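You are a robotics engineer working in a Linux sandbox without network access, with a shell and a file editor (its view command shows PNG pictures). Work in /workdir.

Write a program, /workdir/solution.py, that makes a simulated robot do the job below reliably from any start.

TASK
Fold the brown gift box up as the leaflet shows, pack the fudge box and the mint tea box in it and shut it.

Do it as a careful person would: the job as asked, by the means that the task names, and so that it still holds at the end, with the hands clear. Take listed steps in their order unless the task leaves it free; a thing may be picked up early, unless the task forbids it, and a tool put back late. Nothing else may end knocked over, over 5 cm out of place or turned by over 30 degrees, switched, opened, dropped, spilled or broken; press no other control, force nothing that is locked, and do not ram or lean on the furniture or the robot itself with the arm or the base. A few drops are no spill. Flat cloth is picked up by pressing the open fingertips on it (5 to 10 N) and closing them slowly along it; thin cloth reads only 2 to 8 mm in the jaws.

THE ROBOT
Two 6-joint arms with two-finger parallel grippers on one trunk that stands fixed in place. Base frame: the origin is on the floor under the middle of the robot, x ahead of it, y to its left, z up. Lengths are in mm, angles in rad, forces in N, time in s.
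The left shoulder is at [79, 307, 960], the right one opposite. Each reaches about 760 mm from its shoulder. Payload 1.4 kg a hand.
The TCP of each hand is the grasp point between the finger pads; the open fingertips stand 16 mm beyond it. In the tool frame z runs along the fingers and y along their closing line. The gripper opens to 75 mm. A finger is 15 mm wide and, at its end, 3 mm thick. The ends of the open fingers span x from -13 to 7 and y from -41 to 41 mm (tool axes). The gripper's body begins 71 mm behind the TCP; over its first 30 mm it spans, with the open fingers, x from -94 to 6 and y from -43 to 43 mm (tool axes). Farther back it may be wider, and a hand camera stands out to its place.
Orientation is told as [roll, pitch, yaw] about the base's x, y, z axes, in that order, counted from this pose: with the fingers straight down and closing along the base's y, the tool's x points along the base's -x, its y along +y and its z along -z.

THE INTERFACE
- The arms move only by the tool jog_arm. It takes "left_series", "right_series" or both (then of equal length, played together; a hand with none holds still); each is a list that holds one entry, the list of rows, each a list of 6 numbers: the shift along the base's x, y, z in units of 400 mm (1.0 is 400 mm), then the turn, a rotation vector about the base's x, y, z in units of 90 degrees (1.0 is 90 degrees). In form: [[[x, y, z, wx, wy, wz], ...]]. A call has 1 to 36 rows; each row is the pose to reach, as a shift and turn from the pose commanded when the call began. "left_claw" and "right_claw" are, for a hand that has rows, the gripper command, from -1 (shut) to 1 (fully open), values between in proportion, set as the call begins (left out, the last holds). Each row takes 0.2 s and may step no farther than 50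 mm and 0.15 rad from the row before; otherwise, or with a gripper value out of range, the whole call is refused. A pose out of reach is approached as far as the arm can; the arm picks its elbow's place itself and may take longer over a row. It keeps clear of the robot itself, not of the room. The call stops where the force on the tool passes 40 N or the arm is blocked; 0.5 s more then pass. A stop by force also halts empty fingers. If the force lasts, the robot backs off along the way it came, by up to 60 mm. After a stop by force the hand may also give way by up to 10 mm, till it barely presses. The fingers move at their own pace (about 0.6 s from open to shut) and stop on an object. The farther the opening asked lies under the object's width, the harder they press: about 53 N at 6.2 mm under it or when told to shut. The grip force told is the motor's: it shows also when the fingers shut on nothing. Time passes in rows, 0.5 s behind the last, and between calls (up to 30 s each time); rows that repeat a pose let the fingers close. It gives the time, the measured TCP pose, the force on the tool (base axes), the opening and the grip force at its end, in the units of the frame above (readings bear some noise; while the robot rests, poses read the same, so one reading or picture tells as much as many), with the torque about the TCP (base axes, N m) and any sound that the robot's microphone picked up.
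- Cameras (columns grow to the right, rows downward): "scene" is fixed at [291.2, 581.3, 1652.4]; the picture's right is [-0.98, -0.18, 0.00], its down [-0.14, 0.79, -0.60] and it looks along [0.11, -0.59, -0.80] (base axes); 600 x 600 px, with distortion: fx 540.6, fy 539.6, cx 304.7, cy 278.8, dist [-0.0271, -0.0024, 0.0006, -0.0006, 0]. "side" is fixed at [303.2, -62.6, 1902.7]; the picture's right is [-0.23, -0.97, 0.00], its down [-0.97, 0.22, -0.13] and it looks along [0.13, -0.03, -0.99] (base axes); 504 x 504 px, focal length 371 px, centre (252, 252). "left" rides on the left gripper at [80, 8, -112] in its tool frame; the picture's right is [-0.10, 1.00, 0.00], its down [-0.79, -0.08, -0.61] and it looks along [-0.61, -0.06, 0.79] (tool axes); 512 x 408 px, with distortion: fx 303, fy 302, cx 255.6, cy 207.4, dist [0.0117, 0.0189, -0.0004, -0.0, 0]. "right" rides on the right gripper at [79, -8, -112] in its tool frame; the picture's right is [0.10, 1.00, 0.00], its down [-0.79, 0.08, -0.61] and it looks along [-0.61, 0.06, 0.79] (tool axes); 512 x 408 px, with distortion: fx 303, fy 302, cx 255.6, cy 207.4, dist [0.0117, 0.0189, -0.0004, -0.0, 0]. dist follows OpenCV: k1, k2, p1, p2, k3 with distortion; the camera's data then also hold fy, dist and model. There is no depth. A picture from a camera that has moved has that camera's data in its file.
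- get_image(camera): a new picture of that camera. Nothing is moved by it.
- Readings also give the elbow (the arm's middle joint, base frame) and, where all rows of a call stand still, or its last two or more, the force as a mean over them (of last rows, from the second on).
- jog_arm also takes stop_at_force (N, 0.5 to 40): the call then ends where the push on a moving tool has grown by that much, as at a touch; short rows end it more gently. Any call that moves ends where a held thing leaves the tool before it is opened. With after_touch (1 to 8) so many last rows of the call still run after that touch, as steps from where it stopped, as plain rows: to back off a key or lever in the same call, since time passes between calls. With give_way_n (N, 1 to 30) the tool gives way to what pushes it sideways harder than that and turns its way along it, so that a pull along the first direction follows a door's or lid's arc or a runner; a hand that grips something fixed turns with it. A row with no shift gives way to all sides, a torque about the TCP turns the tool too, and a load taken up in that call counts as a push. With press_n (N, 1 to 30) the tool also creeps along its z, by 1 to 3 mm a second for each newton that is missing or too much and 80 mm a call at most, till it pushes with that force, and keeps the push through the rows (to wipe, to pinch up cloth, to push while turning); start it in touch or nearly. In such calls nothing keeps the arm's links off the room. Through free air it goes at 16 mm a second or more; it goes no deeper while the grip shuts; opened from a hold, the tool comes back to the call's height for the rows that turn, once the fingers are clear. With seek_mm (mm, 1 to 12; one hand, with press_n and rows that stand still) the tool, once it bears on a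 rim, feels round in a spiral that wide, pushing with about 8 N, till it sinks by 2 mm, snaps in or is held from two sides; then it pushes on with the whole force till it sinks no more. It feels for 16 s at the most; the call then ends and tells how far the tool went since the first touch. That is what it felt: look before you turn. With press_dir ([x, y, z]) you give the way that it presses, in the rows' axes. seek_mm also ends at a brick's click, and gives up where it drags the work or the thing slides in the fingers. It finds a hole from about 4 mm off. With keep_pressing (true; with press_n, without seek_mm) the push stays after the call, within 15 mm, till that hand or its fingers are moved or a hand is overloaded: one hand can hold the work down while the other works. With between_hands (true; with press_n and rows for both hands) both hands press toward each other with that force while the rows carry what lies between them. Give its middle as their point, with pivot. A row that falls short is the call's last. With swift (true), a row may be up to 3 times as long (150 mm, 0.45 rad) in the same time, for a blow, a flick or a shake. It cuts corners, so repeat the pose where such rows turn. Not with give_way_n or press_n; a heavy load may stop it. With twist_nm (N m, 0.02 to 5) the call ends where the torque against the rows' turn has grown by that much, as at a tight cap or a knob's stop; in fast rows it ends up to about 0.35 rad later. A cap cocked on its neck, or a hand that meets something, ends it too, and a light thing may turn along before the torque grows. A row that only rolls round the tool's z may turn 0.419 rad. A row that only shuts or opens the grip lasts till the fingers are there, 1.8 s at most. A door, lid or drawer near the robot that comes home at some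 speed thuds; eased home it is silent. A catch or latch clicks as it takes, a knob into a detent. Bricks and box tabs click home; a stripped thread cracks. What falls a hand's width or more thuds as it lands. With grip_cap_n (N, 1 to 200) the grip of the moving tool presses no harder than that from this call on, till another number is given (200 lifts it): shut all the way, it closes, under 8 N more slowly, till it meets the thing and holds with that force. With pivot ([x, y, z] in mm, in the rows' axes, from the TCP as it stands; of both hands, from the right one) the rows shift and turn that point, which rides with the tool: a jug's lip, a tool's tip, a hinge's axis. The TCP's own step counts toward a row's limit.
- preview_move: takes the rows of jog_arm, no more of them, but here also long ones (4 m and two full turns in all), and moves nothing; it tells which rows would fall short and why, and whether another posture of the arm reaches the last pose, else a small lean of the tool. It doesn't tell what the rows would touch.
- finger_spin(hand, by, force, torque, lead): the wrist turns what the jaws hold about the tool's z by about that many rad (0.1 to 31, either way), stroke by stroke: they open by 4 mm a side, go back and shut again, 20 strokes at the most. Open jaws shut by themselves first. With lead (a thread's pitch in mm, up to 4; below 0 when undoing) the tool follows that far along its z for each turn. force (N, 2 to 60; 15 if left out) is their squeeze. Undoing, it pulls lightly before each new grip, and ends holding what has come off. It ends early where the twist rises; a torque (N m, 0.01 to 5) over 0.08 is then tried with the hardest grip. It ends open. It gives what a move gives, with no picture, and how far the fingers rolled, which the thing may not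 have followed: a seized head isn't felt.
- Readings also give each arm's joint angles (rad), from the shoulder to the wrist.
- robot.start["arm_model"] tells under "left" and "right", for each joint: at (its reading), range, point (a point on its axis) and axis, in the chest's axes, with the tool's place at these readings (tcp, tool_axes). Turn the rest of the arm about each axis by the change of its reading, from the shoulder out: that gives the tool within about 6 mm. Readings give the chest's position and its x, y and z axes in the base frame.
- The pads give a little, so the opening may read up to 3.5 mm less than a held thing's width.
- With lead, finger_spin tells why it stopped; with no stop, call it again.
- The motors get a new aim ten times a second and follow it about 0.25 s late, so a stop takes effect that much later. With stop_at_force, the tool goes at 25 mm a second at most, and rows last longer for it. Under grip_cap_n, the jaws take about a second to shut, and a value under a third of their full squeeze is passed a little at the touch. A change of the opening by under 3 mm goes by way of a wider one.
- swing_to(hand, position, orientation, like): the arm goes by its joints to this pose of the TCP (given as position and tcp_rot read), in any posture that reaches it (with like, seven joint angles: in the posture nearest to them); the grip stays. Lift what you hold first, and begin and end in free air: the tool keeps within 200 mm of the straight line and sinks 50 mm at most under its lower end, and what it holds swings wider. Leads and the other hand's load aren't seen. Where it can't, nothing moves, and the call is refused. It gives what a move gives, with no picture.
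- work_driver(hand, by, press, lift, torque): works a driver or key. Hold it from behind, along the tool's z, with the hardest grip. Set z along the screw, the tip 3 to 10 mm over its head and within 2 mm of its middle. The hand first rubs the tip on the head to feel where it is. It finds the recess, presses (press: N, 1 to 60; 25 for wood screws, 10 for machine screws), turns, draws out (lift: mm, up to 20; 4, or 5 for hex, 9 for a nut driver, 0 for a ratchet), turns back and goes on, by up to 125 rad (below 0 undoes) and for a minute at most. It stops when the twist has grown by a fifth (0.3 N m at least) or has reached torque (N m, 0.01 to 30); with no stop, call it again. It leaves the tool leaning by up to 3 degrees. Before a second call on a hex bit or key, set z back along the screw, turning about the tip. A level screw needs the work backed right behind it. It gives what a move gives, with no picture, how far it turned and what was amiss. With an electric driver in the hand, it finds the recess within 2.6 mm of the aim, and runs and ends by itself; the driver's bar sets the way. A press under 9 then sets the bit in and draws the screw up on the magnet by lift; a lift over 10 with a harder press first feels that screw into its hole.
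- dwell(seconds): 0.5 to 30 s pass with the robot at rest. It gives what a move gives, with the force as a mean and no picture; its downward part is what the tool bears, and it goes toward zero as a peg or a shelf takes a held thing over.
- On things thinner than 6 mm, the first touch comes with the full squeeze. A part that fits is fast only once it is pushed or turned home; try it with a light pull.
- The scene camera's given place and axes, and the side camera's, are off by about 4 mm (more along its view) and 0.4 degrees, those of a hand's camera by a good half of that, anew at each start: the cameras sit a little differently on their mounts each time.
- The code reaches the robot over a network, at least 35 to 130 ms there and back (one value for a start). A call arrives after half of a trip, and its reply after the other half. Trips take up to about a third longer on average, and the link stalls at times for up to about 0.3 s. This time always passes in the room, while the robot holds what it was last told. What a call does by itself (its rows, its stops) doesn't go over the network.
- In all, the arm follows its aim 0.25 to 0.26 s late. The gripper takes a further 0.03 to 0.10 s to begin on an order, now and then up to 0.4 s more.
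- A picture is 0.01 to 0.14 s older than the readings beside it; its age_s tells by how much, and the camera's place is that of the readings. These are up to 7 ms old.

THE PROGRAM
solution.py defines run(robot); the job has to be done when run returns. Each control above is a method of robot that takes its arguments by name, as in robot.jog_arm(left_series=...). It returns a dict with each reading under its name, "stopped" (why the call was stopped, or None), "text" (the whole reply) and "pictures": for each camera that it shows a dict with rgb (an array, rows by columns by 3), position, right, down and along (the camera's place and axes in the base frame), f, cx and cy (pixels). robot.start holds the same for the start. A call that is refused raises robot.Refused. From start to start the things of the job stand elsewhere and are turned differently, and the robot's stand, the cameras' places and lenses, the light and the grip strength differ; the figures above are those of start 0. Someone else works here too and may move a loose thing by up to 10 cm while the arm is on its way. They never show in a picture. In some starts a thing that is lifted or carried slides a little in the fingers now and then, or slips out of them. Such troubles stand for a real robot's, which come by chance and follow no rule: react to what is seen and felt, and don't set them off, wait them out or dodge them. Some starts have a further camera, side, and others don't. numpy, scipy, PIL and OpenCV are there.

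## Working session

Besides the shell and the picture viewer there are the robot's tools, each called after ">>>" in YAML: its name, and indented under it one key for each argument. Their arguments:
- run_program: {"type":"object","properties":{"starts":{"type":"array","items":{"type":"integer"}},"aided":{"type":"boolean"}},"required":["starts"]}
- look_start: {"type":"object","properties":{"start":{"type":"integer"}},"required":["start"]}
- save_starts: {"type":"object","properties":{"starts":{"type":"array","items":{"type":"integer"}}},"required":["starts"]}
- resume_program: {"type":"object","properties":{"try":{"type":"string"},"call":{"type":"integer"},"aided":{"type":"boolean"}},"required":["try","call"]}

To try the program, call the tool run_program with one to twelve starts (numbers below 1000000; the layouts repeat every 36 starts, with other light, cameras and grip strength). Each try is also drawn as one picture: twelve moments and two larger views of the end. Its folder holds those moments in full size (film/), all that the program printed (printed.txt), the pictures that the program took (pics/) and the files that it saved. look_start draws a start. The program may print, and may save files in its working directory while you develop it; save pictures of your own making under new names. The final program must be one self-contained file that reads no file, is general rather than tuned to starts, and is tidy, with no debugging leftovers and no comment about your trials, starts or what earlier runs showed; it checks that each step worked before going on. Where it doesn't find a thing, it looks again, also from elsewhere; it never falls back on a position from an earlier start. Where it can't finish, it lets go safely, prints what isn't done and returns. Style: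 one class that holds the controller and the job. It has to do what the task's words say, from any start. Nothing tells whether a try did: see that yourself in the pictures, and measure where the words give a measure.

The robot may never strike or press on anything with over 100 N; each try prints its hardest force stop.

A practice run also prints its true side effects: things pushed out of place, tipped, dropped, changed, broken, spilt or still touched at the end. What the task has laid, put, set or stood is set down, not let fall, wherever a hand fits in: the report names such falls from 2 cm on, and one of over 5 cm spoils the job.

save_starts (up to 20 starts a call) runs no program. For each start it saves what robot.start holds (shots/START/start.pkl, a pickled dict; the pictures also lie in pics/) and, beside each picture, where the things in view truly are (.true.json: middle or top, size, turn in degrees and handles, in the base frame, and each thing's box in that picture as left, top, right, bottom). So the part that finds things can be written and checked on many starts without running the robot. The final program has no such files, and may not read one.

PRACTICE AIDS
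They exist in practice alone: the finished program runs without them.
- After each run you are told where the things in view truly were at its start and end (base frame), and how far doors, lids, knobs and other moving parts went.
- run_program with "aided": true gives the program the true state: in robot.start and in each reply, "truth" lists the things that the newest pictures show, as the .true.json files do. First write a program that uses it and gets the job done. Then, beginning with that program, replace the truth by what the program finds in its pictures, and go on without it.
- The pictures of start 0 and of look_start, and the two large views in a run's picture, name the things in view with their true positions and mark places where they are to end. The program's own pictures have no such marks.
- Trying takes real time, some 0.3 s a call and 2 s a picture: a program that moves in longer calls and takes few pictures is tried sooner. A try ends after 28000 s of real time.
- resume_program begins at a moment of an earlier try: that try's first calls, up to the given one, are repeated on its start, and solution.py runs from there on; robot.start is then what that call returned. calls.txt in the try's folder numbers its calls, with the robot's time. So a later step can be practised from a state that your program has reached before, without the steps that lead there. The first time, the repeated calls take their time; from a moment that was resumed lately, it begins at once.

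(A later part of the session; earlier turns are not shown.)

```bash
cd /workdir && cat src/c_eye.py
```

```text
    # ------------------------------------------------------------------ the cameras

    def look(self, name):
        """A new picture with its camera's true place, and what its colours say about each pixel."""
        picture = self.robot.get_image(camera=name)['pictures'][name]
        axes = Rotation.from_matrix(np.c_[picture['right'], picture['down'], picture['along']]).as_matrix()
        view = SimpleNamespace(
            name=name, position=np.array(picture['position']), axes=axes, centre=vec(picture['cx'], picture['cy']),
            focal=vec(picture['f'], picture.get('fy', picture['f'])), lens=picture.get('dist', np.zeros(5)))
        if name in HANDS:
            view.joints = self.joints(name)
            tip, axes = self.chain(name, self.motors(name))[:2]
            view.tip, view.tool, _ = self.true_pose(name)
            view.position = view.tip + view.tool @ (axes.T @ (view.position - tip) + self.arms[name].camera_shift)
            view.axes = view.tool @ axes.T @ view.axes
        else:
            view.tip = view.position
            view = self.shifted(view, self.fixed[name])
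        red, green, blue = np.log(cv2.GaussianBlur(picture['rgb'].astype(np.float32), (0, 0), 0.7) + 4).transpose(2, 0, 1)
        warm, light, tint = red - blue, (red + green + blue) / 3, green - red
        view.clear = self.clear_of_arms(view, light.shape)
        if name not in self.tones:
            seen = view.clear & self.draw(view, [self.rectangle(300, 750, -450, 450)], light.shape)
            seen &= light > np.percentile(light[seen], 35) if seen.any() else False
            grey = seen & (warm < np.percentile(warm[seen], 15) + 0.15) if seen.any() else view.clear
            self.tones[name] = [np.median(layer[grey]) for layer in (warm, light, tint)]
        warm, view.light, view.tint = (layer - tone for layer, tone in zip((warm, light, tint), self.tones[name]))
        colour = np.clip(view.light + 2.4, 0, 1)
        view.items = dict(zip(ITEMS, ((-2 * view.tint - np.clip(warm, 0, 1.1)) * colour > 0.16, view.tint * colour > 0.11)))
        view.warm = warm + 0.55 * np.clip(view.light, -0.9, 0)
        lit = view.clear & (view.light > -1.15)
        view.card = np.clip((view.warm - 0.22) / 0.14, -1, 1) * lit
        return view

    @staticmethod
    def shifted(view, change):
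        """The view after its hand, or a fixed camera, has shifted and turned a little."""
        view, spin = copy(view), expm(change[3:])
        view.position = view.tip + change[:3] + spin @ (view.position - view.tip)
        view.axes = spin @ view.axes
        return view

    @staticmethod
    def project(view, points):
        """Pixels of points, and their depths."""
        seen = (points - view.position) @ view.axes
        depth = seen[..., 2]
        flat = seen[..., :2] / np.maximum(depth, 5)[..., None]
        square = np.minimum((flat ** 2).sum(-1, keepdims=True), 1.5)
        flat = flat * (1 + square * (view.lens[0] + square * view.lens[1]))
        return flat * view.focal + view.centre, depth

    @staticmethod
    def rectangle(x0, x1, y0, y1):
        return np.array([(x0, y0, TABLE), (x1, y0, TABLE), (x1, y1, TABLE), (x0, y1, TABLE)], float)

    def draw(self, view, polygons, shape=None):
        """The pixels that these polygons cover."""
        mask = np.zeros(view.card.shape if shape is None else shape, np.uint8)
        for polygon in polygons:
            if np.linalg.norm(polygon[2] - polygon[0]) > 400:
                polygon = np.linspace(polygon, np.roll(polygon, -1, 0), 20, False, axis=1).reshape(-1, 3)
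            pixels, depth = self.project(view, polygon)
            if (depth > 10).sum() > 2:
                cv2.fillPoly(mask, [np.round(pixels[depth > 10] * 8).astype(np.int32)], 1, shift=3)
        return mask > 0

    def cover(self, view, solid, mask=None):
        """Marks the pixels that a convex solid covers."""
        mask = np.zeros(view.card.shape, np.uint8) if mask is None else mask
        pixels, depth = self.project(view, solid)
        if (depth > 10).sum() > 2:
            cv2.fillConvexPoly(mask, cv2.convexHull(np.round(pixels[depth > 10] * 8).astype(np.int32)), 1, shift=3)
        return mask > 0

    def clear_of_arms(self, view, shape):
        """The pixels that the robot's trunk, arms and fingers leave free."""
        mask = np.zeros(shape, np.uint8)
        self.cover(view, np.array([(x, y, z) for x in (-120, 25, 152) for y in range(-450, 451, 60) for z in TRUNK]), mask)
        for hand in HANDS:
            tip, axes, _ = self.true_pose(hand)
            _, _, axis, point = self.chain(hand, self.joints(hand))
            solids = [np.r_[FINGER * (1, 0, 1), FINGER][[0, 1, 2, k, 6, 7, 8, 9, k + 7, 13]] * (1, s, 1)
                      + (0, s * self.gap(hand) / 2, 0) for s in (1, -1) for k in (2, 3, 4, 5)]
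            solids.append(np.array([(x, y, z) for x in (-94, 6) for y in (-46, 46) for z in (-85, -115)]))
            for solid in solids:
                self.cover(view, tip + solid @ axes.T, mask)
            if hand == view.name:
                continue
            wrist, camera = tip + axes @ vec(-44, 0, -125), tip + axes @ vec(80, 0, -128)
            elbow = point[2] + 55 * unit(np.cross(point[3] - point[2], axis[2]) * np.sign(axis[2] @ np.cross(
                point[2] - point[1], point[3] - point[2])))
            for start, end, radius in ((point[0], point[1], 60), (point[1], point[2], 48), (point[2], elbow, 52),
                                       (elbow, point[3], 42), (point[3], wrist, 42), (wrist, camera, 12),
                                       (camera, camera, 26), (point[4], point[4] + 40 * SIDE[hand] * axis[4], 42)):
                for pixel, depth in zip(*self.project(view, np.linspace(start, end, 10))):
                    if depth > radius:
                        cv2.circle(mask, tuple(map(int, pixel)), int(view.focal[0] * radius / depth), 1, -1)
        return cv2.dilate(mask, np.ones((11, 11) if view.name in HANDS else (5, 5))) == 0

    def from_above(self, view, layer, height=0.0):
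        """A picture's layer as a map of the plane at this height over the table."""
        pixels, depth = self.project(view, np.dstack([MAP_X, MAP_Y, np.full_like(MAP_X, TABLE + height)]))
        pixels = np.where(depth[..., None] > 20, pixels, -9).astype(np.float32)
        return cv2.remap(layer.astype(np.float32), pixels[..., 0], pixels[..., 1], cv2.INTER_LINEAR)

    @staticmethod
    def search(evidence, outlines, margin, yaws):
        """The x, y and yaw at which a shape, with a margin of something else round it, fits a map best."""
        half = int(max(np.abs(outline).max() for outline in outlines) * 1.1 / CELL) + margin + 2
        best = -np.inf, None
        for yaw in yaws:
            inside = np.zeros((2 * half + 1,) * 2, np.uint8)
            for outline in outlines:
                cells = (outline[:, :2] @ turn('z', yaw)[:2, :2].T)[:, ::-1] / CELL + half
                cv2.fillPoly(inside, [np.round(cells * 8).astype(np.int32)], 1, shift=3)
            around = cv2.dilate(inside, np.ones((2 * margin + 1,) * 2)) - inside
            kernel = (inside / inside.sum() - around / max(around.sum(), 1)).astype(np.float32) / 2
            score = cv2.filter2D(evidence.astype(np.float32), -1, kernel, borderType=cv2.BORDER_CONSTANT)
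            cell = np.unravel_index(score.argmax(), score.shape)
            if score[cell] > best[0]:
                best = score[cell], vec(MAP_X[cell], MAP_Y[cell], yaw)
        return best

    @staticmethod
    def climb(score, x, steps, rounds=4):
        """Pattern search for the best score, with steps that halve."""
        best = score(x)
        for steps in (np.diag(steps) / 2 ** k for k in range(rounds)):
            for _ in range(12):
                before = best
                for step in np.r_[steps, -steps]:
                    value = score(x + step)
                    if value > best:
                        best, x = value, x + step
                if best == before:
                    break
        return x

    def find_edges(self, view, polygons, reach):
        """Points along the polygons' outline, and how far off the edge of card lies from each."""
        corners = np.vstack(polygons)
        offsets = np.cumsum([0] + [len(polygon) for polygon in polygons])
        following = np.concatenate([np.roll(np.arange(a, b), -1) for a, b in zip(offsets, offsets[1:])])
        counts = (np.linalg.norm(corners[following] - corners, axis=1) // 6).astype(int)
        first = np.repeat(np.arange(len(corners)), counts)
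        share = np.concatenate([(np.arange(n) + 0.5) / n for n in counts if n])[:, None]
        blend = np.zeros((len(first), len(corners)))
        np.put_along_axis(blend, np.c_[first, following[first]], np.c_[1 - share, share], 1)
        pixels, depth = self.project(view, blend @ corners)
        along = self.project(view, blend @ corners + 0.01 * (corners[following] - corners)[first])[0] - pixels
        normal = along[:, ::-1] * (1, -1) / (np.linalg.norm(along, axis=1, keepdims=True) + 1e-9)

        def sample(layer, distances, outside=0.0):
            spots = pixels[:, None] + normal[:, None] * np.asarray(distances)[:, None]
            return map_coordinates(layer.astype(np.float32), [spots[..., 1], spots[..., 0]], order=1, cval=outside)

        covered = self.draw(view, polygons)
        normal *= np.sign(sample(covered, [-2.5]) - sample(covered, [2.5]))
        keep = (depth > 40) & (sample(covered, [2.5, 5]).max(1) < 0.1) & (sample(view.clear, [-4, 0, 4]).min(1) > 0.9)
        blend, pixels, normal = blend[keep], pixels[keep], normal[keep]
        distances = np.arange(-reach - 3, reach + 3.1, 0.5)
        card, warm, light, clear = (sample(layer, distances) for layer in (view.card, view.warm, view.light, view.clear))
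        inner, outer = slice(4, -8), slice(8, -4)
        score = (np.minimum(warm[:, inner], 0.5) - np.maximum(warm[:, outer], 0)) * 3
        score += np.clip(light[:, inner] - light[:, outer], 0, 0.6) * 1.5
        score *= (card[:, :-12] > 0.2) & (card[:, 12:] < 0.1) & (clear[:, :-12] > 0.9) & (clear[:, 12:] > 0.9)
        distances = distances[6:-6]
        peak = score.max(1, keepdims=True, initial=0)
        weight = np.clip(score - 0.6 * peak, 0, None) * (np.abs(distances - distances[score.argmax(1)][:, None]) < 2)
        offset = (weight * distances).sum(1) / (weight.sum(1) + 1e-9)
        return blend, normal, (pixels * normal).sum(1) + offset, peak[:, 0] > 0.35

    def match(self, scene, x, spread, reaches, slack=None):
        """Fits x so that each outline in scene(x), a list of (view, polygons), lies on the edges seen.

        Gives x, what the pictures tell about it (inverse covariance) and the share of the outline found.
        """
        count = len(x)
        slack = [1e-3] * len(scene(x)) if slack is None else slack
        prior = np.diag(np.r_[spread, np.repeat(slack, 2)] ** -2.0)
        start, change = x, np.zeros(len(prior))
        for reach in reaches:
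            edges = [self.find_edges(view, polygons, reach) for view, polygons in scene(x)]
            found = np.concatenate([edge[3] for edge in edges])

            def misses(x):
                return np.concatenate([(self.project(view, blend @ np.vstack(polygons))[0] * normal).sum(1) - target
                                       for (view, polygons), (blend, normal, target, _) in zip(scene(x), edges)])

            miss = misses(x)
            slope = np.zeros((len(miss), len(prior)))
            slope[:, :count] = np.array([(misses(x + step) - miss) / step.sum() for step in np.diag(spread) / 100]).T
            rows = np.cumsum([0] + [len(edge[3]) for edge in edges])
            for i, edge in enumerate(edges):
                slope[rows[i]:rows[i + 1], count + 2 * i:count + 2 * i + 2] = edge[1]
            miss = miss - slope[:, :count] @ change[:count]
            for i in range(6):
                weight = 0.3 * found / (1 + ((miss + slope @ change) / max(reach / (2 + i), 0.7)) ** 2)
                told = slope.T @ (slope * weight[:, None])
                change = -np.linalg.solve(told + prior, slope.T @ (weight * miss))
            x = start + change[:count]
        hits = found & (np.abs(miss + slope @ change) < 1.5)
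        return x, told[:count, :count], hits.sum() / (len(hits) + 15)

    # ------------------------------------------------------------------ the things on the table

    def panels(self, box=None, angles=None, level=1.5):
        """The outlines of the box's panels in the base frame; level is the depth within the card."""
        x, y, yaw = self.box if box is None else box
        angles = {**self.angles, **(angles or {})}
        frames, outlines = {None: (turn('z', yaw), vec(x, y, TABLE + 1.5))}, []
        for name, (parent, point, axis, outline) in PANELS.items():
            rotation, shift = frames[parent]
            fold, point = expm(vec(*axis, 0) * np.radians(angles[name])), vec(*point, 0)
            frames[name] = rotation, shift = rotation @ fold, shift + rotation @ (point - fold @ point)
            outlines.append(np.c_[outline, np.full(len(outline), level - 1.5)] @ rotation.T + shift)
        return outlines

    def find_blank(self, views):
        """Finds the flat blank and gives how sure that is."""
        weights = [0.4 if view.name in HANDS else 1.0 for view in views]
        maps = [weight * self.from_above(view, view.card * (view.warm < 0.66)) for weight, view in zip(weights, views)]
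        evidence = sum(maps) / np.maximum(sum(np.abs(layer) for layer in maps), 0.4)
        flat = [np.array(panel[3], float) for panel in PANELS.values()]
        score, box = self.search(evidence, flat, 4, np.arange(-180, 180, 5))
        self.box, _, _ = self.match(lambda box: [(view, self.panels(box, level=3)) for view in views], box,
                                    vec(20, 20, 5), (8, 5, 3, 3), [30 if view.name in HANDS else 3 for view in views])
        return score

    def align_fixed(self, views):
        """Sets each fixed camera so that it sees the flat blank where it is taken to be."""
        flat = self.panels(level=3)
        for view in views:
            change, _, support = self.match(lambda x: [(self.shifted(view, x), flat)], np.zeros(6),
                                            vec(5, 5, 5, 0.008, 0.008, 0.008), (8, 5, 3, 3))
            if support > 0.3:
                self.fixed[view.name] = self.fixed[view.name] + change

    def learn_errors(self, view, sightings):
        """Learns from a hand's picture of the flat blank how its readings are off. Gives whether it fitted."""
        arm, flat = self.arms[view.name], self.panels(level=3)
        _, _, jacobian, effect = self.error_model(view.name, view.joints)
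        play = jacobian @ jacobian.T * np.radians(0.2) ** 2 + np.diag(vec(0.5, 0.5, 0.5, 0.002, 0.002, 0.002) ** 2)
        doubt = effect @ arm.doubt @ effect.T + play
        spread, change = np.sqrt(np.diag(doubt)), np.zeros(6)
        if spread[3:].max() > 0.015:
            def overlap(x):
                inside = self.draw(self.shifted(view, x), flat)
                return 2 * view.card[inside].sum() - view.card[cv2.dilate(np.uint8(inside), np.ones((21, 21))) > 0].sum()

            change = self.climb(overlap, change, spread, 3)
        change, told, support = self.match(lambda x: [(self.shifted(view, x), flat)], change, 2 * spread, (14, 8, 5, 3, 3))
        if support < 0.6:
            return False
        sightings.append((effect, effect @ arm.errors + change, np.linalg.solve(np.eye(6) + told @ play, told)))
        trust = np.ones(len(sightings))
        for _ in range(8):
            arm.doubt = np.linalg.inv(np.diag(HIDDEN ** -2.0) + sum(
                share * effect.T @ weight @ effect for share, (effect, _, weight) in zip(trust, sightings)))
            arm.errors = arm.doubt @ sum(
                share * effect.T @ weight @ seen for share, (effect, seen, weight) in zip(trust, sightings))
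            trust = [1 / (1 + (seen - effect @ arm.errors) @ weight @ (seen - effect @ arm.errors) / 15)
                     for effect, seen, weight in sightings]
        return trust[-1] > 0.3

    def learn_fingertips(self, hand, views):
        """Finds where the camera sits against the open fingertips, from their corners in its pictures."""
        view, arm = views[-1], self.arms[hand]
        light = np.percentile([other.light for other in views], 70, axis=0).astype(np.float32)
        corners = np.array([(APEX[0], s * (self.gap(hand) / 2 + APEX[1]), 0) for s in (1, -1)]) @ view.tool.T + view.tip
        seen = []
        for x, y in self.project(view, corners)[0].astype(int):
            window = cv2.resize(np.exp(light[y - 22:y + 22, x - 22:x + 22]), None, fx=4, fy=4, interpolation=cv2.INTER_CUBIC)
            dark = window < (np.median(window[:30]) + np.percentile(window[-30:], 10)) / 2
            labels = cv2.connectedComponents(np.uint8(dark))[1]
            rows, columns = np.nonzero(labels == np.bincount(labels[-1], labels[-1] > 0).argmax())
            top = rows < rows.min() + 8
            seen.append(vec(columns[top].mean(), rows[top].mean()) / 4 + (x - 22.375, y - 22.375))

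        def miss(shift):
            return (self.project(view, corners - view.tool @ shift)[0] - seen).ravel()

        slope = np.array([miss(step) - miss(np.zeros(3)) for step in np.eye(3)]).T
        shift = -np.linalg.solve(slope.T @ slope + 0.1 * np.eye(3), slope.T @ miss(np.zeros(3)))
        if np.abs(shift).max() < 7 and np.abs(miss(shift)).max() < 2.5:
            arm.camera_shift = arm.camera_shift + shift
            arm.errors[15:18] -= shift

    def map_room(self, views):
        """Finds the table's edges, and the left front corner and the turn of the leaflet that stands on it."""
        seen = [self.from_above(view, view.clear) > 0.99 for view in views]
        grey = sum(self.from_above(view, (view.card < -0.3) * 2.0 - 1) * mask for view, mask in zip(views, seen))
        grey = np.clip(grey / np.maximum(sum(seen), 1), -0.6, 0.6) - 0.05
        grey[self.footprint(self.panels(), 10)] = 0.5

        def best_run(profile):
            total = np.r_[0, np.cumsum(profile)]
            return np.unravel_index(np.triu(total[None] - total[:, None]).argmax(), (len(total),) * 2)

        front, back = best_run(grey[:, np.abs(MAP_Y[0]) < 350].sum(1))
        right, left = best_run(grey[front:front + int(350 / CELL)].sum(0))
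        self.table = MAP_X[front, 0], MAP_X[back - 1, 0], MAP_Y[0, right], MAP_Y[0, left - 1]

        rises, counts = np.zeros_like(MAP_X), np.zeros_like(MAP_X)
        for view in views:
            paper = self.from_above(view, view.light + 0.5 * view.warm)
            usable = self.from_above(view, view.clear & (view.card < 0.7)) > 0.99
            usable = usable[:-3] & usable[3:]
            rises[1:-2] += (np.clip(paper[3:] - paper[:-3], 0, 0.35) - 0.12) * usable
            counts[1:-2] += usable
        rises = np.where(MAP_X > self.table[0] + 250, rises / (counts + 0.5), -0.1)
        rises[self.footprint(self.panels(), 0)] = -0.1
        strip = np.array([(-4, LEAFLET[0] / 2), (4, LEAFLET[0] / 2), (4, -LEAFLET[0] / 2), (-4, -LEAFLET[0] / 2)])
        _, (x, y, yaw) = self.search(rises, [strip], 0, np.arange(-35, 35, 1.5))
        self.leaflet = vec(x - sin(yaw) * LEAFLET[0] / 2, y + cos(yaw) * LEAFLET[0] / 2, yaw)

    @staticmethod
    def footprint(polygons, margin):
        """The map's cells under these polygons or within the margin of them."""
        mask = np.zeros(MAP_X.shape, np.uint8)
        for polygon in polygons:
            cells = (polygon[:, 1::-1] - (MAP_Y[0, 0], MAP_X[0, 0])) / CELL
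            cv2.fillPoly(mask, [np.round(cells * 8).astype(np.int32)], 1, shift=3)
        return cv2.distanceTransform(1 - mask, cv2.DIST_L2, 3) * CELL <= margin

    def leaflet_faces(self):
        """The leaflet's foot and its leaning board."""
        width, depth, height = LEAFLET
        foot = np.array([(0, 0, 0), (depth, 0, 0), (depth, -width, 0), (0, -width, 0)])
        board = np.array([(0, 0, 0), (0.53 * height, 0, height), (0.53 * height, -width, height), (0, -width, 0)])
        return [face @ turn('z', self.leaflet[2]).T + (*self.leaflet[:2], TABLE) for face in (foot, board)]

    def look_at_table(self, names=None):
        """Pictures in which only what has the bare table behind it counts."""
        views = [self.look(name) for name in names or (*HANDS, *self.fixed)]
        for view in views:
            size = np.ones((13, 13) if view.name in HANDS else (5, 5))
            bare = self.draw(view, [self.rectangle(*self.table)]) & ~self.draw(view, self.leaflet_faces())
            view.clear &= cv2.erode(np.uint8(bare), size) > 0
            view.card = view.card * view.clear * (view.tint > -0.45)
        return views

    def measure(self, *hinges, by=None, views=None, wide=False):
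        """Measures where the box stands, as one hand sees it if that is named, and the angles of these hinges.

        Gives the share of the box's outline that was found.
        """
        views = views or self.look_at_table()

        def outlines(x):
            return self.panels(x[:3], dict(zip(hinges, x[3:])))

        def overlap(x):
            polygons = outlines(x)
            return sum(view.card[self.draw(view, polygons)].sum() / (3 if view.name in HANDS else 1) for view in views)

        x = np.r_[self.box, [self.angles[name] for name in hinges]]
        if wide:
            seeds = [x + np.r_[dx, dy, yaw, np.zeros(len(hinges))] for yaw in (-30, -15, 0, 15, 30)
                     for dx in range(-120, 121, 30) for dy in range(-120, 121, 30)]
            x = max(seeds, key=overlap)
        x = self.climb(overlap, x, np.r_[16, 16, 4, [16] * len(hinges)], 3)
        x, _, support = self.match(lambda x: [(view, polygons) for polygons in [outlines(x)] for view in views], x,
                                   np.r_[5, 5, 2, [6] * len(hinges)], (5, 3, 3),
                                   [0.5 if view.name == by else 3.0 if view.name in HANDS else 0.7 for view in views])
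        self.box = x[:3]
        self.angles.update(zip(hinges, x[3:]))
        return support

    def shows(self, views, name, instead):
        """How far the pictures speak for a hinge's supposed angle (1) or for another one instead (-1)."""
        supposed, other = self.panels(), self.panels(angles={name: instead})
        votes = np.concatenate([((self.draw(view, supposed) * 1.0 - self.draw(view, other)) * view.card).ravel()
                                / (3 if view.name in HANDS else 1) for view in views])
        return votes.sum() / (np.abs(votes).sum() + 30)

    @staticmethod
    def item_corners(name, place, height=0.0):
        return (CORNERS * ITEMS[name]) @ turn('z', place[2]).T + (*place[:2], TABLE + height)

    def spot_item(self, name, views):
        """Where on the table a small box lies in these pictures, or None."""
        maps = [cv2.morphologyEx(self.from_above(view, view.items[name] & view.clear, 15), cv2.MORPH_CLOSE, np.ones((5, 5)))
                for view in views]
        seen = sum(self.from_above(view, view.clear, 15) for view in views)
        evidence = (2 * np.clip(1.5 * sum(maps) / np.maximum(seen, 0.7), 0, 1) - 1) * np.minimum(seen, 1)
        evidence[~self.footprint([self.rectangle(*self.table)], 20)] = -1
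        outline = (CORNERS * ITEMS[name])[[0, 2, 6, 4]]
        score, place = self.search(evidence, [outline], 3, np.arange(-90, 90, 6))
        return place if score > 0.4 else None

    def fit_item(self, name, view, corners, x, steps):
        """Fits x so that the solid corners(x) covers a small box in a picture. Also gives how well it does."""
        pixels = cv2.morphologyEx(np.uint8(view.items[name] & view.clear), cv2.MORPH_OPEN, np.ones((3, 3)))
        labels = cv2.connectedComponents(cv2.dilate(pixels, np.ones((15, 15))))[1] * pixels
        votes = np.bincount(labels[self.cover(view, corners(x))], minlength=2)[1:]
        if votes.max() < 100:
            return x, 0.0
        blob = cv2.findNonZero(np.uint8(np.isin(labels, 1 + np.flatnonzero(votes > 0.1 * votes.max()))))
        shape = cv2.fillConvexPoly(np.zeros_like(pixels), cv2.convexHull(blob), 1) > 0
        known = view.clear & (shape | (view.light < 0.35))
        evidence = (2.0 * shape - 1) * known
        x = self.climb(lambda x: evidence[self.cover(view, corners(x))].sum(), x, steps, 5)
        model = self.cover(view, corners(x))
        return x, (model & shape & known).sum() / ((model | shape) & known).sum()
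```

```bash
cd /workdir && cat src/d_prep.py src/e_fold.py
```

```text
    # ------------------------------------------------------------------ getting ready

    def hover(self, place, y=0.0):
        """Both hands, open, to this place of the left hand and to its mirror image."""
        self.swing({hand: self.at(hand, place[:3], tool(*place[3:]), box=(0, y, 0)) for hand in HANDS},
                   dict.fromkeys(HANDS, OPEN))

    def park(self, *hands):
        """Takes hands, by way of a height over the walls, to where they are clear of the box and see it."""
        ways = {}
        for hand in hands or HANDS:
            tip, axes, _ = self.true_pose(hand, self.arms[hand].aim)
            goal = self.at(hand, PARK[:3], tool(*PARK[3:]), box=(0, self.box[1], 0))
            ways[hand] = [(tip, axes, np.zeros(3)), (np.maximum(tip, (0, -np.inf, TABLE + 100)), axes, np.zeros(3)), goal]
        self.move(ways, step=40)

    def calibrate(self):
        """Finds the flat blank and learns from it where the cameras and the fingertips truly are."""
        def look_from(place):
            self.hover(place)
            return [self.look(name) for name in (*HANDS, *self.fixed)]

        for arm in self.arms.values():
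            arm.errors, arm.doubt, arm.camera_shift = np.zeros(len(HIDDEN)), np.diag(HIDDEN ** 2.0), np.zeros(3)
        for place in SURVEY:
            views = look_from(place)
            if self.find_blank(views) > 0.55:
                break
        else:
            raise RuntimeError('the blank is not to be seen')
        self.align_fixed(views[2:])
        good, sightings = {hand: [] for hand in HANDS}, {hand: [] for hand in HANDS}
        for spot in CALIBRATION:
            self.hover(spot, 0.6 * self.box[1])
            for view in map(self.look, HANDS):
                if self.learn_errors(view, sightings[view.name]):
                    good[view.name].append(view)
        self.trace(f'good {[len(seen) for seen in good.values()]}')
        before, views = self.box, look_from(place)
        self.find_blank(views)
        if np.abs(self.box - before).max() > 6 or min(map(len, good.values())) < 5:
            raise RuntimeError('the pictures of the blank do not agree')
        for hand in HANDS:
            self.learn_fingertips(hand, good[hand])
        self.map_room(views + good['left'][2:] + good['right'][2:])

    # ------------------------------------------------------------------ holding and moving the box

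    def touch(self, hand, point, axes, way, push=(0, 0, 0), gap=0.0, box=None):
        """The pose in which the fingers' end, coming along this way, just meets a point."""
        corners = np.array([(x, s * (gap / 2 + 3), 0) for x in (-8, 6) for s in (1, -1)]) @ axes.T
        weights = np.exp(corners @ unit(way) / 1.5)
        return self.at(hand, point - weights @ corners / weights.sum(), axes, push, box)

    def pad(self, hand, point, axes, finger, push=(0, 0, 0), gap=OPEN):
        """The pose in which the end of one finger's pad is at a point; finger is 1 or -1 along the tool's y."""
        return self.at(hand, point - axes[:, 1] * finger * gap / 2, axes, push)

    def hold(self, hand, spot, axes, force=20.0, above=60):
        """Sets a shut hand on the card from above and leaves it pressing there."""
        def pose(height, push=0.0):
            return self.touch(hand, vec(*spot, 3) - axes[:, 2] * (height - 3), axes, DOWN, push * DOWN)

        self.move({hand: [pose(above), pose(12)]}, gaps={hand: 0})
        self.move({hand: [pose(3), pose(3, force)]}, step=5)

    def feel_table(self, hand, pose):
        """Goes to a pose in which a finger should just touch the table, presses lightly and learns where it does."""
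        tip, axes, _ = pose
        self.move({hand: [(tip + (0, 0, 10), axes, np.zeros(3)), pose, (tip, axes, 6 * DOWN)]}, step=12, rest=1)
        self.arms[hand].rise += np.clip(self.true_pose(hand)[0][2] - tip[2], -8, 8)
        self.trace(f'felt {self.arms[hand].rise:.1f}')

    def check_card(self, hand):
        if not 0.8 < self.gap(hand) < 8:
            raise RuntimeError(f'the {hand} hand has no card between its fingers')

    def miss(self, hand):
        """Where a fingertip is, from where it should be."""
        return self.true_pose(hand)[0] - self.true_pose(hand, self.arms[hand].aim)[0]

    def astray(self, hand):
        return np.linalg.norm(self.miss(hand))

    def draw_back(self, hand, way, **options):
        """Ends a hand's push and draws it back along its fingers."""
        tip, axes, _ = self.true_pose(hand, self.arms[hand].aim)
        self.move({hand: [(tip - back * axes[:, 2], axes, np.zeros(3)) for back in (0, 15, way)]}, **options)

    def lift(self, hand, height=60, **options):
        """Takes a hand straight up."""
        tip, axes, _ = self.true_pose(hand, self.arms[hand].aim)
        self.move({hand: [(tip, axes, np.zeros(3)), (tip + (0, 0, height), axes, np.zeros(3))]}, **options)

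    def drag(self, goal, force=7.0, above=60):
        """Slides the blank to a new pose under two fingertips."""
        def pose(hand, spot, box, height=3.0, push=0.0):
            point = turn('z', box[2]) @ vec(*spot, height) + (*box[:2], 0)
            return self.touch(hand, point * (1, SIDE[hand], 1), tool(22, 8, -75), DOWN, push * DOWN, box=np.zeros(3))

        def cost(hand, spot):
            x, y, _ = middle = (self.box + goal) / 2
            room = min(20, *(self.room(hand, pose(hand, spot, box)) for box in (self.box, goal)))
            return np.linalg.norm(pose(hand, spot, middle)[0][:2] - (max(x, 350), y + SIDE[hand] * 220)) - 8 * room

        def poses(*where):
            return {hand: pose(hand, spots[hand], *where) for hand in HANDS}

        def ways(*stages):
            return {hand: [stage[hand] for stage in stages] for hand in HANDS}

        flat = SPOTS[:2] if any(self.angles.values()) else SPOTS
        spots = {hand: min(flat, key=lambda spot: cost(hand, spot)) for hand in HANDS}
        self.move(ways(poses(self.box, above), poses(self.box, 12)), gaps=dict.fromkeys(HANDS, 0))
        self.move(ways(poses(self.box, 3), poses(self.box, 3, force)), step=5)
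        stages = []
        for before, box in zip(np.linspace(self.box, goal, 7), np.linspace(self.box, goal, 7)[1:]):
            start, stage = poses(before, 3), poses(box, 3, force)
            stages.append({hand: (tip, axes, push + 0.4 * force * (tip - start[hand][0]) / (np.linalg.norm(tip - start[hand][0]) + 1))
                           for hand, (tip, axes, push) in stage.items()})
        self.move(ways(*stages), step=12)
        for _ in range(3):
            misses = {hand: (tip - self.true_pose(hand)[0]) * (1, 1, 0) for hand, (tip, _, _) in stages[-1].items()}
            self.trace('drag')
            if max(map(np.linalg.norm, misses.values())) < 4:
                break
            self.move({hand: (self.true_pose(hand, self.arms[hand].aim)[0] + misses[hand], *stages[-1][hand][1:])
                       for hand in HANDS}, step=8, rest=1)
        self.move(ways(poses(goal, 3, force), poses(goal, 3), poses(goal, 15), poses(goal, above)), step=15)
        self.box = np.array(goal, float)

    # ------------------------------------------------------------------ folding

    def trace(self, tag):
        pass

    def pinch_up(self, hand, hinge, edge, axes, angle=50, press=21.0, above=60):
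        """Pinches a flat flap between its hinge and its free edge and rocks the hand, which bends the flap up."""
        hinge, edge = vec(*hinge, 3), vec(*edge, 3)
        along, width = unit(edge - hinge), np.linalg.norm(edge - hinge)
        foot = edge - (OPEN - 6) * along

        def pose(degrees, height=0.0, force=0.0, gap=OPEN):
            rock = expm(np.cross(along, -DOWN) * np.radians(degrees - tilt))
            return self.at(hand, foot + rock @ along * gap / 2 - height * DOWN, rock @ axes, force * DOWN)

        for tilt in (2.0, 2.8, 1.0, 2.0, 3.3, 0.3):
            self.move({hand: [pose(0, above), pose(0, 35)]}, gaps={hand: OPEN}, grip_cap_n=200)
            self.measure(by=hand)
            self.move({hand: [pose(0, 10), pose(0, 5), pose(0), pose(0, 0, press)]}, step=8, rest=1)
            self.grip({hand: 0}, rows=5, grip_cap_n=14)
            gap = self.gap(hand)
            self.trace('pinched')
            if gap > width - 4:
                self.move({hand: [pose(degrees, 0, press, gap) for degrees in np.linspace(0, angle, 9)[1:]]},
                          step=8, slips=True)
                self.trace('rocked')
            if self.gap(hand) > width - 8 and gap > width - 4:
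                self.move({hand: [pose(angle, 0, 4), pose(angle - 6, 0, 2), pose(angle - 12, 8), pose(angle - 25, above)]},
                          step=15, gaps={hand: OPEN}, grip_cap_n=200)
                self.renew_command()
                return
            self.lift(hand, 25, gaps={hand: self.gap(hand) + 4})
            self.renew_command()
        raise RuntimeError('a flap could not be lifted')

    def fold_front_wall(self):
        def pose(angle, pushing=True, offset=(0, 0, 0)):
            fold = turn('y', angle)
            radius = np.interp(angle, (20, 45, 70, 90), (61, 55, 52, 44))
            sink = np.interp(angle, (20, 45, 70, 85), (15, 10, 4, 0))
            force = np.interp(angle, (20, 50, 135, 146), (3.5, 4.5, 7, 10)) * pushing
            way = turn('y', max(angle, np.interp(angle, (20, 40), (90, 70))))[:, 2]
            return self.touch('right', vec(-64, 55, 1.5) + fold @ vec(-radius, 0, -1.5 - sink) + offset,
                              tool(28, np.interp(angle, (40, 130), (5, 25)), -90), way, force * way)

        holding = tool(33, -5, -90)
        self.move({'right': pose(20, False, (-12, 0, 90)), 'left': self.at('left', (38, 85, 80), holding)},
                  gaps=dict.fromkeys(HANDS, 0))
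        self.hold('left', (38, 35), holding, 18)
        self.measure('front wall', by='right')
        if self.angles['front wall'] < 15:
            raise RuntimeError('the front wall lies too flat to get under it')
        start = np.clip(self.angles['front wall'], 20, 45)
        self.move({'right': [pose(start, False, (-12, 0, z)) for z in (40, 0)]})
        for angles in ([start], np.linspace(start, 55, 5)[1:], (65, 75, 90), (100, 110, 120, 130, 138, 146)):
            self.move({'right': [pose(angle) for angle in angles]}, step=8, rest=1)
            self.trace(angles[-1])
            if self.astray('right') > 28:
                raise RuntimeError('the front wall does not give way')
        self.wait(6)
        self.move({'right': [pose(angle, False) for angle in (120, 100, 80, 70)] + [pose(70, False, (0, 0, 70))]}, step=15)
        self.lift('left', 90)
        self.angles.update({'front wall': 86, 'floor': ROCKED})

    def fold_back_wall(self):
        def gripping(angle, out=0.0, slant=26):
            fold = turn('y', -angle)
            ear = fold @ turn('x', np.interp(angle, (35, 70, 115, 160), (8, 0, 0, -22)))
            axes = ear @ turn('z', -slant) @ tool(90)
            return self.at('left', vec(64, 100, 1.5) + ear @ vec(42, 40 + out, 0), axes)

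        def under(back, height):
            axes = turn('z', -min(26, self.box[2] + 2)) @ turn('y', 4) @ tool(62)
            return self.pad('left', vec(104 + back * sin(26), 140 + back * cos(26), height), axes, 1, gap=44)

        holding = tool(30, 10, -90)
        self.swing({'left': under(45, 60)}, {'left': 44})
        self.move({'right': self.at('right', (0, 100, 100), holding)}, gaps={'right': 0})
        self.hold('right', (15, 45), holding, 12)
        self.angles['floor'] = 0
        self.measure('back wall', 'left back ear')
        self.feel_table('left', under(42, 2.5))
        self.move({'left': [under(42, 9), under(30, 7.5), under(0, 8)]}, step=12)
        self.trace(14)
        self.move({'left': gripping(35)}, step=12, rest=3, gaps={'left': 0})
        self.trace(35)
        self.check_card('left')
        self.park('right')
        start, goal = self.box.copy(), vec(410, -45, 7)
        for angles in ((45, 55, 65, 75, 85, 95), (105, 115, 125), (135, 145, 152, 160)):
            way = []
            for angle in angles:
                self.box = start + np.clip((angle - 65) / 60, 0, 1) * (goal - start)
                way.append(gripping(angle))
            self.move({'left': way}, step=12, rest=1)
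            self.trace(angle)
        self.wait(6)
        start, goal, way = self.box.copy(), vec(390, 0, 0), []
        for angle in (145, 130, 110, 95, 88):
            self.box = start + np.clip((140 - angle) / 45, 0, 1) * (goal - start)
            way.append(gripping(angle))
        self.move({'left': way}, step=15)
        self.angles['back wall'] = 86
        self.grip({'left': 42})
        self.move({'left': [gripping(88, 30, 28), gripping(88, 60, 45)]})
        self.trace(75)

    def hold_front_wall(self, hand, place):
        """Grips the front wall from above, slides the box to this place and holds it down there."""
        axes = tool(33, 0, -90)

        def pose(back, press=0.0):
            return self.at(hand, vec(-65, 45, 35) - axes[:, 2] * back, axes, press * DOWN)

        self.move({hand: [pose(110), pose(55)]}, gaps={hand: 56})
        self.move({hand: pose(0)}, step=15)
        self.grip({hand: 0}, rows=4)
        self.check_card(hand)
        self.box = np.array(place, float)
        self.move({hand: [pose(0), pose(0, 11)]}, step=10)
        self.trace('held')

    def hold_back_ear(self, hand):
        """Grips a folded back ear lightly and presses it down on the floor, which stands the back wall upright."""
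        def pose(wall, back=0.0, press=0.0):
            axes = tool(-2, 0.75 * wall - 37, 0)
            return self.at(hand, vec(64, 100, 1.5) + turn('y', -wall) @ vec(37, 0, 48) - axes[:, 2] * back, axes, press * DOWN)

        self.move({hand: [pose(70, 100), pose(70, 50)]}, gaps={hand: 50})
        self.move({hand: pose(70)}, step=15)
        self.grip({hand: 0.6}, rows=4)
        self.trace('ear gripped')
        self.move({hand: [pose(82, 0, 2), pose(91, 0, 4), pose(91, 0, 16)]}, step=6, rest=1)
        self.trace('ear held')

    def let_go(self, hand, gap=45):
        """Ends a hand's push, opens it and draws it back along its fingers."""
        tip, axes, _ = self.true_pose(hand, self.arms[hand].aim)
        self.move({hand: (tip, axes, np.zeros(3))})
        self.grip({hand: gap}, rows=2)
        self.move({hand: (tip - 80 * axes[:, 2], axes, np.zeros(3))}, step=20)

    def sweep(self, hand, hinge, leans, force, far):
        """Sweeps a flap far inward about an upright hinge with a shut hand, so that it comes to rest square."""
        s = np.sign(hinge[0])

        def pose(angle, pushing=True, offset=(0, 0, 0)):
            axes = tool(*(np.interp(angle, (0, 90, 150), row) for row in leans))
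            way = vec(-s * cos(angle), -sin(angle), 0)
            point = hinge + 44 * vec(-s * sin(angle), cos(angle), 0) - 1.5 * way + offset
            point[2] = min(point[2], 160)
            return self.touch(hand, point, axes, way, pushing * np.interp(angle, (0, 150), (0, force)) * way)

        self.move({hand: [pose(-50, False, (0, 70, 90)), pose(-50, False, (0, 45, 25))]}, gaps={hand: 0})
        self.move({hand: [pose(angle) for angle in (-50, -25, 0, 25, 50, 75)]}, step=12)
        self.trace('half')
        self.move({hand: [pose(angle) for angle in np.linspace(95, far, 4)]}, step=10, rest=1)
        self.trace('far')
        self.wait(5)
        self.move({hand: [pose(angle, False) for angle in (125, 95, 65)] + [pose(65, False, (0, 50, 70))]}, step=15)
        self.trace('left')

    def fold_ear(self, hand, wall):
        if wall == 'back':
            self.sweep(hand, vec(65, 100, 24), ((45, 45, 45), (30, 33, 35), (20, 20, 34)), 2.2, 152)
        else:
            self.sweep(hand, vec(-65, 100, 24), ((28, 40, 42), (20, 12, -5), (-90, -85, -75)), 2.2, 152)
        self.angles[f'{hand} {wall} ear'] = 90

    def side_point(self, outer, roll, reach):
        """A point on the inner wall's outside, and the way into the card there; roll is the turn from the outer wall."""
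        top, inner = outer + roll / 4, outer + roll
        way = vec(0, -sin(inner), cos(inner))
        return vec(0, 103.3 + 65 * cos(outer) + 6.7 * cos(top) + reach * cos(inner),
                   1.5 + 65 * sin(outer) + 6.7 * sin(top) + reach * sin(inner)) - 1.5 * way, way

    def raise_side(self, hand):
        """Stands a side's outer wall up."""
        def pose(radius, angle, out, force=0.0):
            way = vec(0, -sin(angle), cos(angle))
            point = vec(0, 103.3 + radius * cos(angle), 1.5 + radius * sin(angle)) - 1.5 * way
            return self.touch(hand, point, tool(out, 25, 0), way, force * way)

        def low(v, z, out=55):
            return self.touch(hand, vec(0, v, z), tool(out, 25, 0), DOWN)

        self.move({hand: [low(265, 50), low(262, 25)]}, gaps={hand: 0})
        self.measure(hand + ' inner wall', by=hand)
        self.feel_table(hand, low(258, 0))
        self.move({hand: [low(258, 7), low(245, 6), low(222, 6)]}, step=10)
        self.move({hand: [pose(118, 10, 55), pose(117, 20, 55, 1), pose(115, 35, 52, 1), pose(113, 50, 48, 1),
                          pose(111, 62, 45, 1), pose(109, 74, 42, 1)]}, step=12, rest=4)
        self.trace('lifted')
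        self.move({hand: [pose(110, 50, 48), pose(110, 28, 55), pose(100, 14, 55), pose(76, 16, 55)]}, step=15, rest=1)
        self.trace('deep')
        self.move({hand: [pose(74, angle, 58 - angle / 5, 0.5 + angle / 60) for angle in (25, 40, 55, 70, 85, 98)]}, step=10, rest=1)
        self.trace('up')
        self.wait(5)
        self.move({hand: [pose(74, angle, 58 - angle / 5) for angle in (80, 60, 45)] + [pose(115, 48, 40)]}, step=20)
        self.trace('rests')
        self.angles[hand + ' outer wall'] = 50

    def roll_side(self, hand):
        """Rolls the inner wall over with one finger while the other backs the outer wall, and presses it home."""
        def pose(outer, roll, out, gap, back=0.0):
            point, way = self.side_point(outer, roll, 47)
            axes = tool(out, np.interp(roll, (60, 150), (28, 45)), 0)
            return self.pad(hand, point + (15, 0, 0) - (back + np.interp(roll, (30, 100), (3, 0))) * way, axes, -1, gap=gap)

        def backing(v, z, out):
            return self.pad(hand, vec(15, v, z), tool(out, 28, 0), 1, gap=66)

        if self.angles[hand + ' inner wall'] < 50:
            self.move({hand: pose(50, 21, 38, OPEN, 20)}, gaps={hand: OPEN})
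            self.move({hand: [pose(50, 21, 38, OPEN), pose(90, 35, 32, OPEN), pose(92, 60, 30, OPEN)]}, step=10)
        else:
            self.move({hand: backing(185, 60, 45)}, gaps={hand: 66})
            self.move({hand: [backing(150, 32, 45), backing(125, 40, 45), backing(105, 48, 42)]}, step=10)
        self.trace('roll 60')
        for roll, out, gap in (90, 26, 66), (120, 10, 50), (150, 0, 32), (170, 0, 17):
            self.move({hand: [pose(90, roll - 12, out + 4, gap), pose(90, roll, out, gap)]}, step=8, gaps={hand: gap}, rest=1)
            self.trace(f'roll {roll}')
            if self.astray(hand) > 24 or self.gap(hand) > gap + 8:
                raise RuntimeError('the side wall does not roll over')
            self.angles.update({hand + ' wall top': 0.2 * roll, hand + ' inner wall': 0.45 * roll})

    def press_home(self, hand):
        """Presses a rolled side wall down with the gripper's throat, squeezing it lightly, till its tabs click in."""
        def astride(top, press=0.0):
            axes = tool(0, 45, 0)
            return self.at(hand, vec(-32, 100, top) - axes @ THROAT, axes, press * DOWN)

        self.clicks = 0
        self.move({hand: astride(76)}, gaps={hand: 9.3}, rest=2)
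        self.box[1] += SIDE[hand] * (self.place_of(hand)[1] - 100)
        self.trace('loose')
        self.arms[hand].bears = THROAT
        for press, gap in ((16, 9.3), (26, 9.3), (32, 9.3), (32, 8.6), (35, 8.0), (37, 9.3)):
            self.move({hand: astride(69, press)}, step=4, gaps={hand: gap}, rest=4)
            self.trace(f'press {press} {gap}')
            if self.clicks >= 2:
                break
        self.move({hand: astride(69)})
        self.arms[hand].bears = np.zeros(3)
        self.grip({hand: 30})
        self.lift(hand, 80)
        if self.clicks < 2:
            raise RuntimeError('its tabs did not click home')
        self.angles.update({'back wall': 88, 'front wall': 88, f'{hand} outer wall': 90, f'{hand} wall top': 80,
                            f'{hand} inner wall': 100})
        self.trace('free')
```

```bash
cd /workdir && cat src/g_lid.py; cat exp/all.py; cat tools/log.sh; cat tools/build.py; ls src tools exp
```

```text
    # ------------------------------------------------------------------ the lid

    @staticmethod
    def flap_frame(lid, flap):
        """Where the tuck flap's hinge is and how the flap is turned; lid is the lid's tilt from upright."""
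        return LID_HINGE + turn('y', -lid) @ vec(0, 0, 124.3), turn('y', -lid - flap)

    def flap_grip(self, hand, lid, flap, press=0.0, back=0.0, most=90):
        """The pose of a hand that grips the tuck flap and presses toward the lid's hinge; most limits its tilt."""
        hinge, rotation = self.flap_frame(lid, flap)
        axes = turn('y', -min(lid + flap, most)) @ tool(55, 0, -90)
        return self.at(hand, hinge + rotation @ vec(0, 35, 44) - back * axes[:, 2], axes, turn('y', -lid) @ DOWN * press)

    def beside_lid(self, hand):
        return self.at(hand, (20, 190, 240), tool(45, 20, -90))

    def steepest(self, hand, pose):
        """The largest tilt, less a margin, at which a hand reaches pose(tilt)."""
        return next((tilt - 2 for tilt in range(88, 30, -2) if self.posture(hand, *pose(tilt)[:2]) is not None), 30)

    def hold_lid(self, hand, press):
        """Grips the open lid by its tuck flap and presses the box down through it."""
        angles = self.angles['lid'] - 2, self.angles['tuck flap']
        most = self.steepest(hand, lambda tilt: self.flap_grip(hand, *angles, 0, 75, tilt + 4))
        self.move({hand: [self.beside_lid(hand), self.flap_grip(hand, *angles, 0, 75, most)]}, gaps={hand: OPEN})
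        self.move({hand: self.flap_grip(hand, *angles, 0, 0, most)}, step=15)
        self.grip({hand: 0}, rows=4)
        self.check_card(hand)
        self.move({hand: self.flap_grip(hand, *angles, press, 0, most)})
        self.trace('lid held')

    def fold_wing(self, hand):
        self.sweep(hand, vec(69, 92, 138), ((60, 60, 60), (25, 30, 35), (0, 0, 0)), 3.0, 147)
        self.angles[hand + ' lid wing'] = 88

    def bend_flap(self, hand):
        """Bends the tuck flap in the grip as far as the wrist goes, presses it on with the upper finger and stays there."""
        def pressing(flap, tilt, force=0.0, gap=36, lid=8):
            hinge, rotation = self.flap_frame(lid, flap)
            point, axes = hinge + rotation @ vec(1.5, 35, 39), turn('y', -tilt) @ tool(55, 0, -90)
            return self.pad(hand, point - 7 * axes[:, 0], axes, 1, force * unit(LID_HINGE + (-3 * lid, 35, 0) - point), gap)

        most = self.steepest(hand, lambda tilt: pressing(104, tilt))
        self.hold_lid(hand, 4)
        start = self.angles['lid'], min(self.angles['tuck flap'], 50)
        if start[0] > 6:
            start = -9, 50
            self.move({hand: self.flap_grip(hand, *start, 6)}, step=12, rest=4)
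            self.trace('lid raised')
        self.angles.update({'lid': 0, 'tuck flap': 65})
        self.move({hand: [self.flap_grip(hand, *angles, 5) for angles in np.linspace(start, (9, most - 9), 6)]}, step=12, rest=2)
        self.trace(f'flap bent {most}')
        self.check_card(hand)
        self.move({hand: pressing(most - 4, most, 4.5, 10)}, gaps={hand: 10}, rest=1)
        self.move({hand: pressing(90, most, 4.5)}, gaps={hand: 36}, step=8, rest=1)
        self.trace('flap b')
        for force in np.arange(4.5, 8.6, 0.5):
            self.move({hand: pressing(102, most, force)}, step=5, rest=1)
            self.trace(f'flap {force:.1f}')
            if self.miss(hand)[2] < 3:
                break
        if self.astray(hand) > 20:
            raise RuntimeError('the tuck flap does not bend')
        self.move({hand: pressing(104, most, 0.8 * force, lid=-1)}, step=6, rest=1)
        self.trace('upright')

    def astride_lid(self, hand, lid, down=0.0, off=0.0):
        """The pose of a hand that has the lid and its folded flap between its jaws and pushes toward the lid's hinge."""
        hinge, rotation = self.flap_frame(lid, 115)
        point = hinge + rotation @ vec(1.5, 22, 43)
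        axes = turn('y', np.interp(lid, (0, 30), (12, 21)) - lid) @ tool(np.interp(lid, (0, 50), (48, 40)) + off / 6, 0, -90)
        push = turn('y', -lid) @ vec(np.interp(lid, (0, 12), (0, -2.4)), 0, -down) * (down > 0)
        return self.pad(hand, point - 6 * axes[:, 0] - off * axes[:, 2], axes, -1, push, 43)

    def take_lid(self, hand):
        """Takes the lid and its folded flap over from the other hand, which then holds the box down by a side wall."""
        def on_wall(height, press=0.0):
            axes = tool(56, 12, -90)
            return self.at(other, vec(-48, 100, height) - axes @ vec(7, 0, -24), axes, press * DOWN)

        other = OTHER[hand]
        self.move({hand: [self.beside_lid(hand), self.astride_lid(hand, 0, off=60)]}, gaps={hand: OPEN})
        self.move({hand: self.astride_lid(hand, 0)}, step=12)
        self.trace('astride')
        tip, axes, push = *self.true_pose(other, self.arms[other].aim)[:2], self.arms[other].push
        for down, share in ((0, 0.8), (2.5, 0)):
            self.move({hand: self.astride_lid(hand, 0, down), other: (tip, axes, share * push)}, gaps={hand: 43}, rest=1)
            self.trace('handed')
        self.move({other: [(tip - back * axes[:, 2], turn('y', ease) @ axes, np.zeros(3)) for back, ease in ((25, 6), (90, 30))]},
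                  step=12)
        self.move({other: [on_wall(110), on_wall(78)]}, gaps={other: 0}, step=20)
        self.move({other: [on_wall(68), on_wall(68, 6)]}, step=6, rest=1)
        self.trace('box held')

    def lower_lid(self, hand):
        """Carries the lid down between the jaws till its flap is inside the front wall."""
        other, way = OTHER[hand], [self.beside_lid(hand), self.astride_lid(hand, 0, off=60), self.astride_lid(hand, 0)]
        for lid, down in CLOSING:
            if lid > 35 and self.arms[other].push.any():
                self.lift(other, 15)
                self.draw_back(other, 70)
            self.move({hand: self.astride_lid(hand, lid, down)}, step=8, rest=1)
            way.append(self.astride_lid(hand, lid))
            squeeze = self.reading[hand + '_gripper_force']
            self.trace(f'{lid:.0f} ({squeeze})')
            if self.astray(hand) > 17 or squeeze > 20:
                self.move({hand: way[::-1]}, step=12, gaps={hand: OPEN})
                self.angles['lid'] = 0.5 * (lid - 13)
                raise RuntimeError('the tuck flap slipped from the fingers')

    def press_shut(self, hand):
        """Takes the nearly shut lid over from the other hand and presses it home."""
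        def on_lid(lid, force=0.0, off=0.0):
            fold = turn('y', -lid)
            return self.touch(hand, LID_HINGE + fold @ vec(1.5 + off, 55, 100), tool(46, -5, -90), -fold[:, 0], force * DOWN)

        other = OTHER[hand]
        self.move({hand: [self.at(hand, (-15, 170, 180), tool(46, -5, -90)), on_lid(62, off=25), on_lid(62)]}, gaps={hand: 0})
        self.move({hand: [on_lid(68, 1), on_lid(75, 3.5)]}, step=6, rest=1)
        self.trace('taken')
        self.draw_back(other, 40, step=10, gaps={other: 49})
        self.draw_back(other, 35, step=15, gaps={other: OPEN})
        self.trace('let go')
        self.move({hand: [on_lid(82, 4.5), on_lid(90, 6), on_lid(91, 9)]}, step=5, rest=2)
        self.trace('shut')
        self.wait(6)
        self.move({hand: [on_lid(90), on_lid(90, off=50)]}, step=8, rest=1)
        self.angles.update({'lid': 90, 'tuck flap': 90})
def experiment(g):
    g.run_from(0)
#!/bin/bash
d=$(ls -d /workdir/runs/*_start* | sort | tail -1); [ -n "$1" ] && d=/workdir/runs/$1
cut -c1-${W:-210} $d/dev.txt | sed 's/\[ */[/g; s/  */ /g; s/Lliwi=[0-9]* //; s/Rliwi=[0-9]* //' | grep -E "${G:-.}"
"""build.py EXPERIMENT [RUN_DIR_PREFIX MARK]... -> solution.py (dev)"""
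import sys,glob,pickle,zlib,base64,os
src=''.join(open(f).read() for f in sorted(glob.glob('/workdir/src/[a-y]_*.py')))
res={}
for run,mark in zip(sys.argv[2::2],sys.argv[3::2]):
    d=f'/workdir/runs/{run}'
    if not os.path.isdir(d): d=sorted(glob.glob(d+'*'))[0]
    m=pickle.load(open(d+'/log.pkl','rb'))['marks'][mark]
    t=pickle.loads(m[1])['reading']['time_s']
    res[t]=base64.b64encode(zlib.compress(pickle.dumps(m))).decode(); print('resume',d.split('/')[-1],'call',m[0],'t',t)
out=src+open('/workdir/tools/devtail.py').read()+f'\nRESUME = {res!r}\n'+open(f'/workdir/exp/{sys.argv[1]}.py').read()
compile(out,'s','exec'); open('/workdir/solution.py','w').write(out)
exp:
all.py
c1.py
e1.py
e2.py
e3.py
e4.py
e5.py
f1.py
f2.py
f3.py
f4.py
f5.py
g1.py
g2.py
g3.py
g4.py
h1.py
h2.py
h3.py
h4.py
h5.py
i1.py
i2.py
i3.py
j1.py
j2.py
k1.py
l1.py
l2.py
l3.py
l4.py
lib0.py
lib1.py
lid.py
on.py
p1.py
t.py

src:
a_head.py
b_arm.py
c_eye.py
d_prep.py
e_fold.py
f_pack.py
g_lid.py
h_job.py

tools:
apex.py
build.py
chk.py
col.py
col2.py
common.py
dev.py
devtail.py
fitflat.py
hid.py
jid.py
last.sh
lay.pkl
layouts.pkl
log.sh
model.py
ov.py
p.sh
rect.py
seg.py
sheet.py
show.py
stiff.py
sub.py
summ.py
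t1.py
t2.py
t3.py
tops.py
tops2.py
wr.py
```

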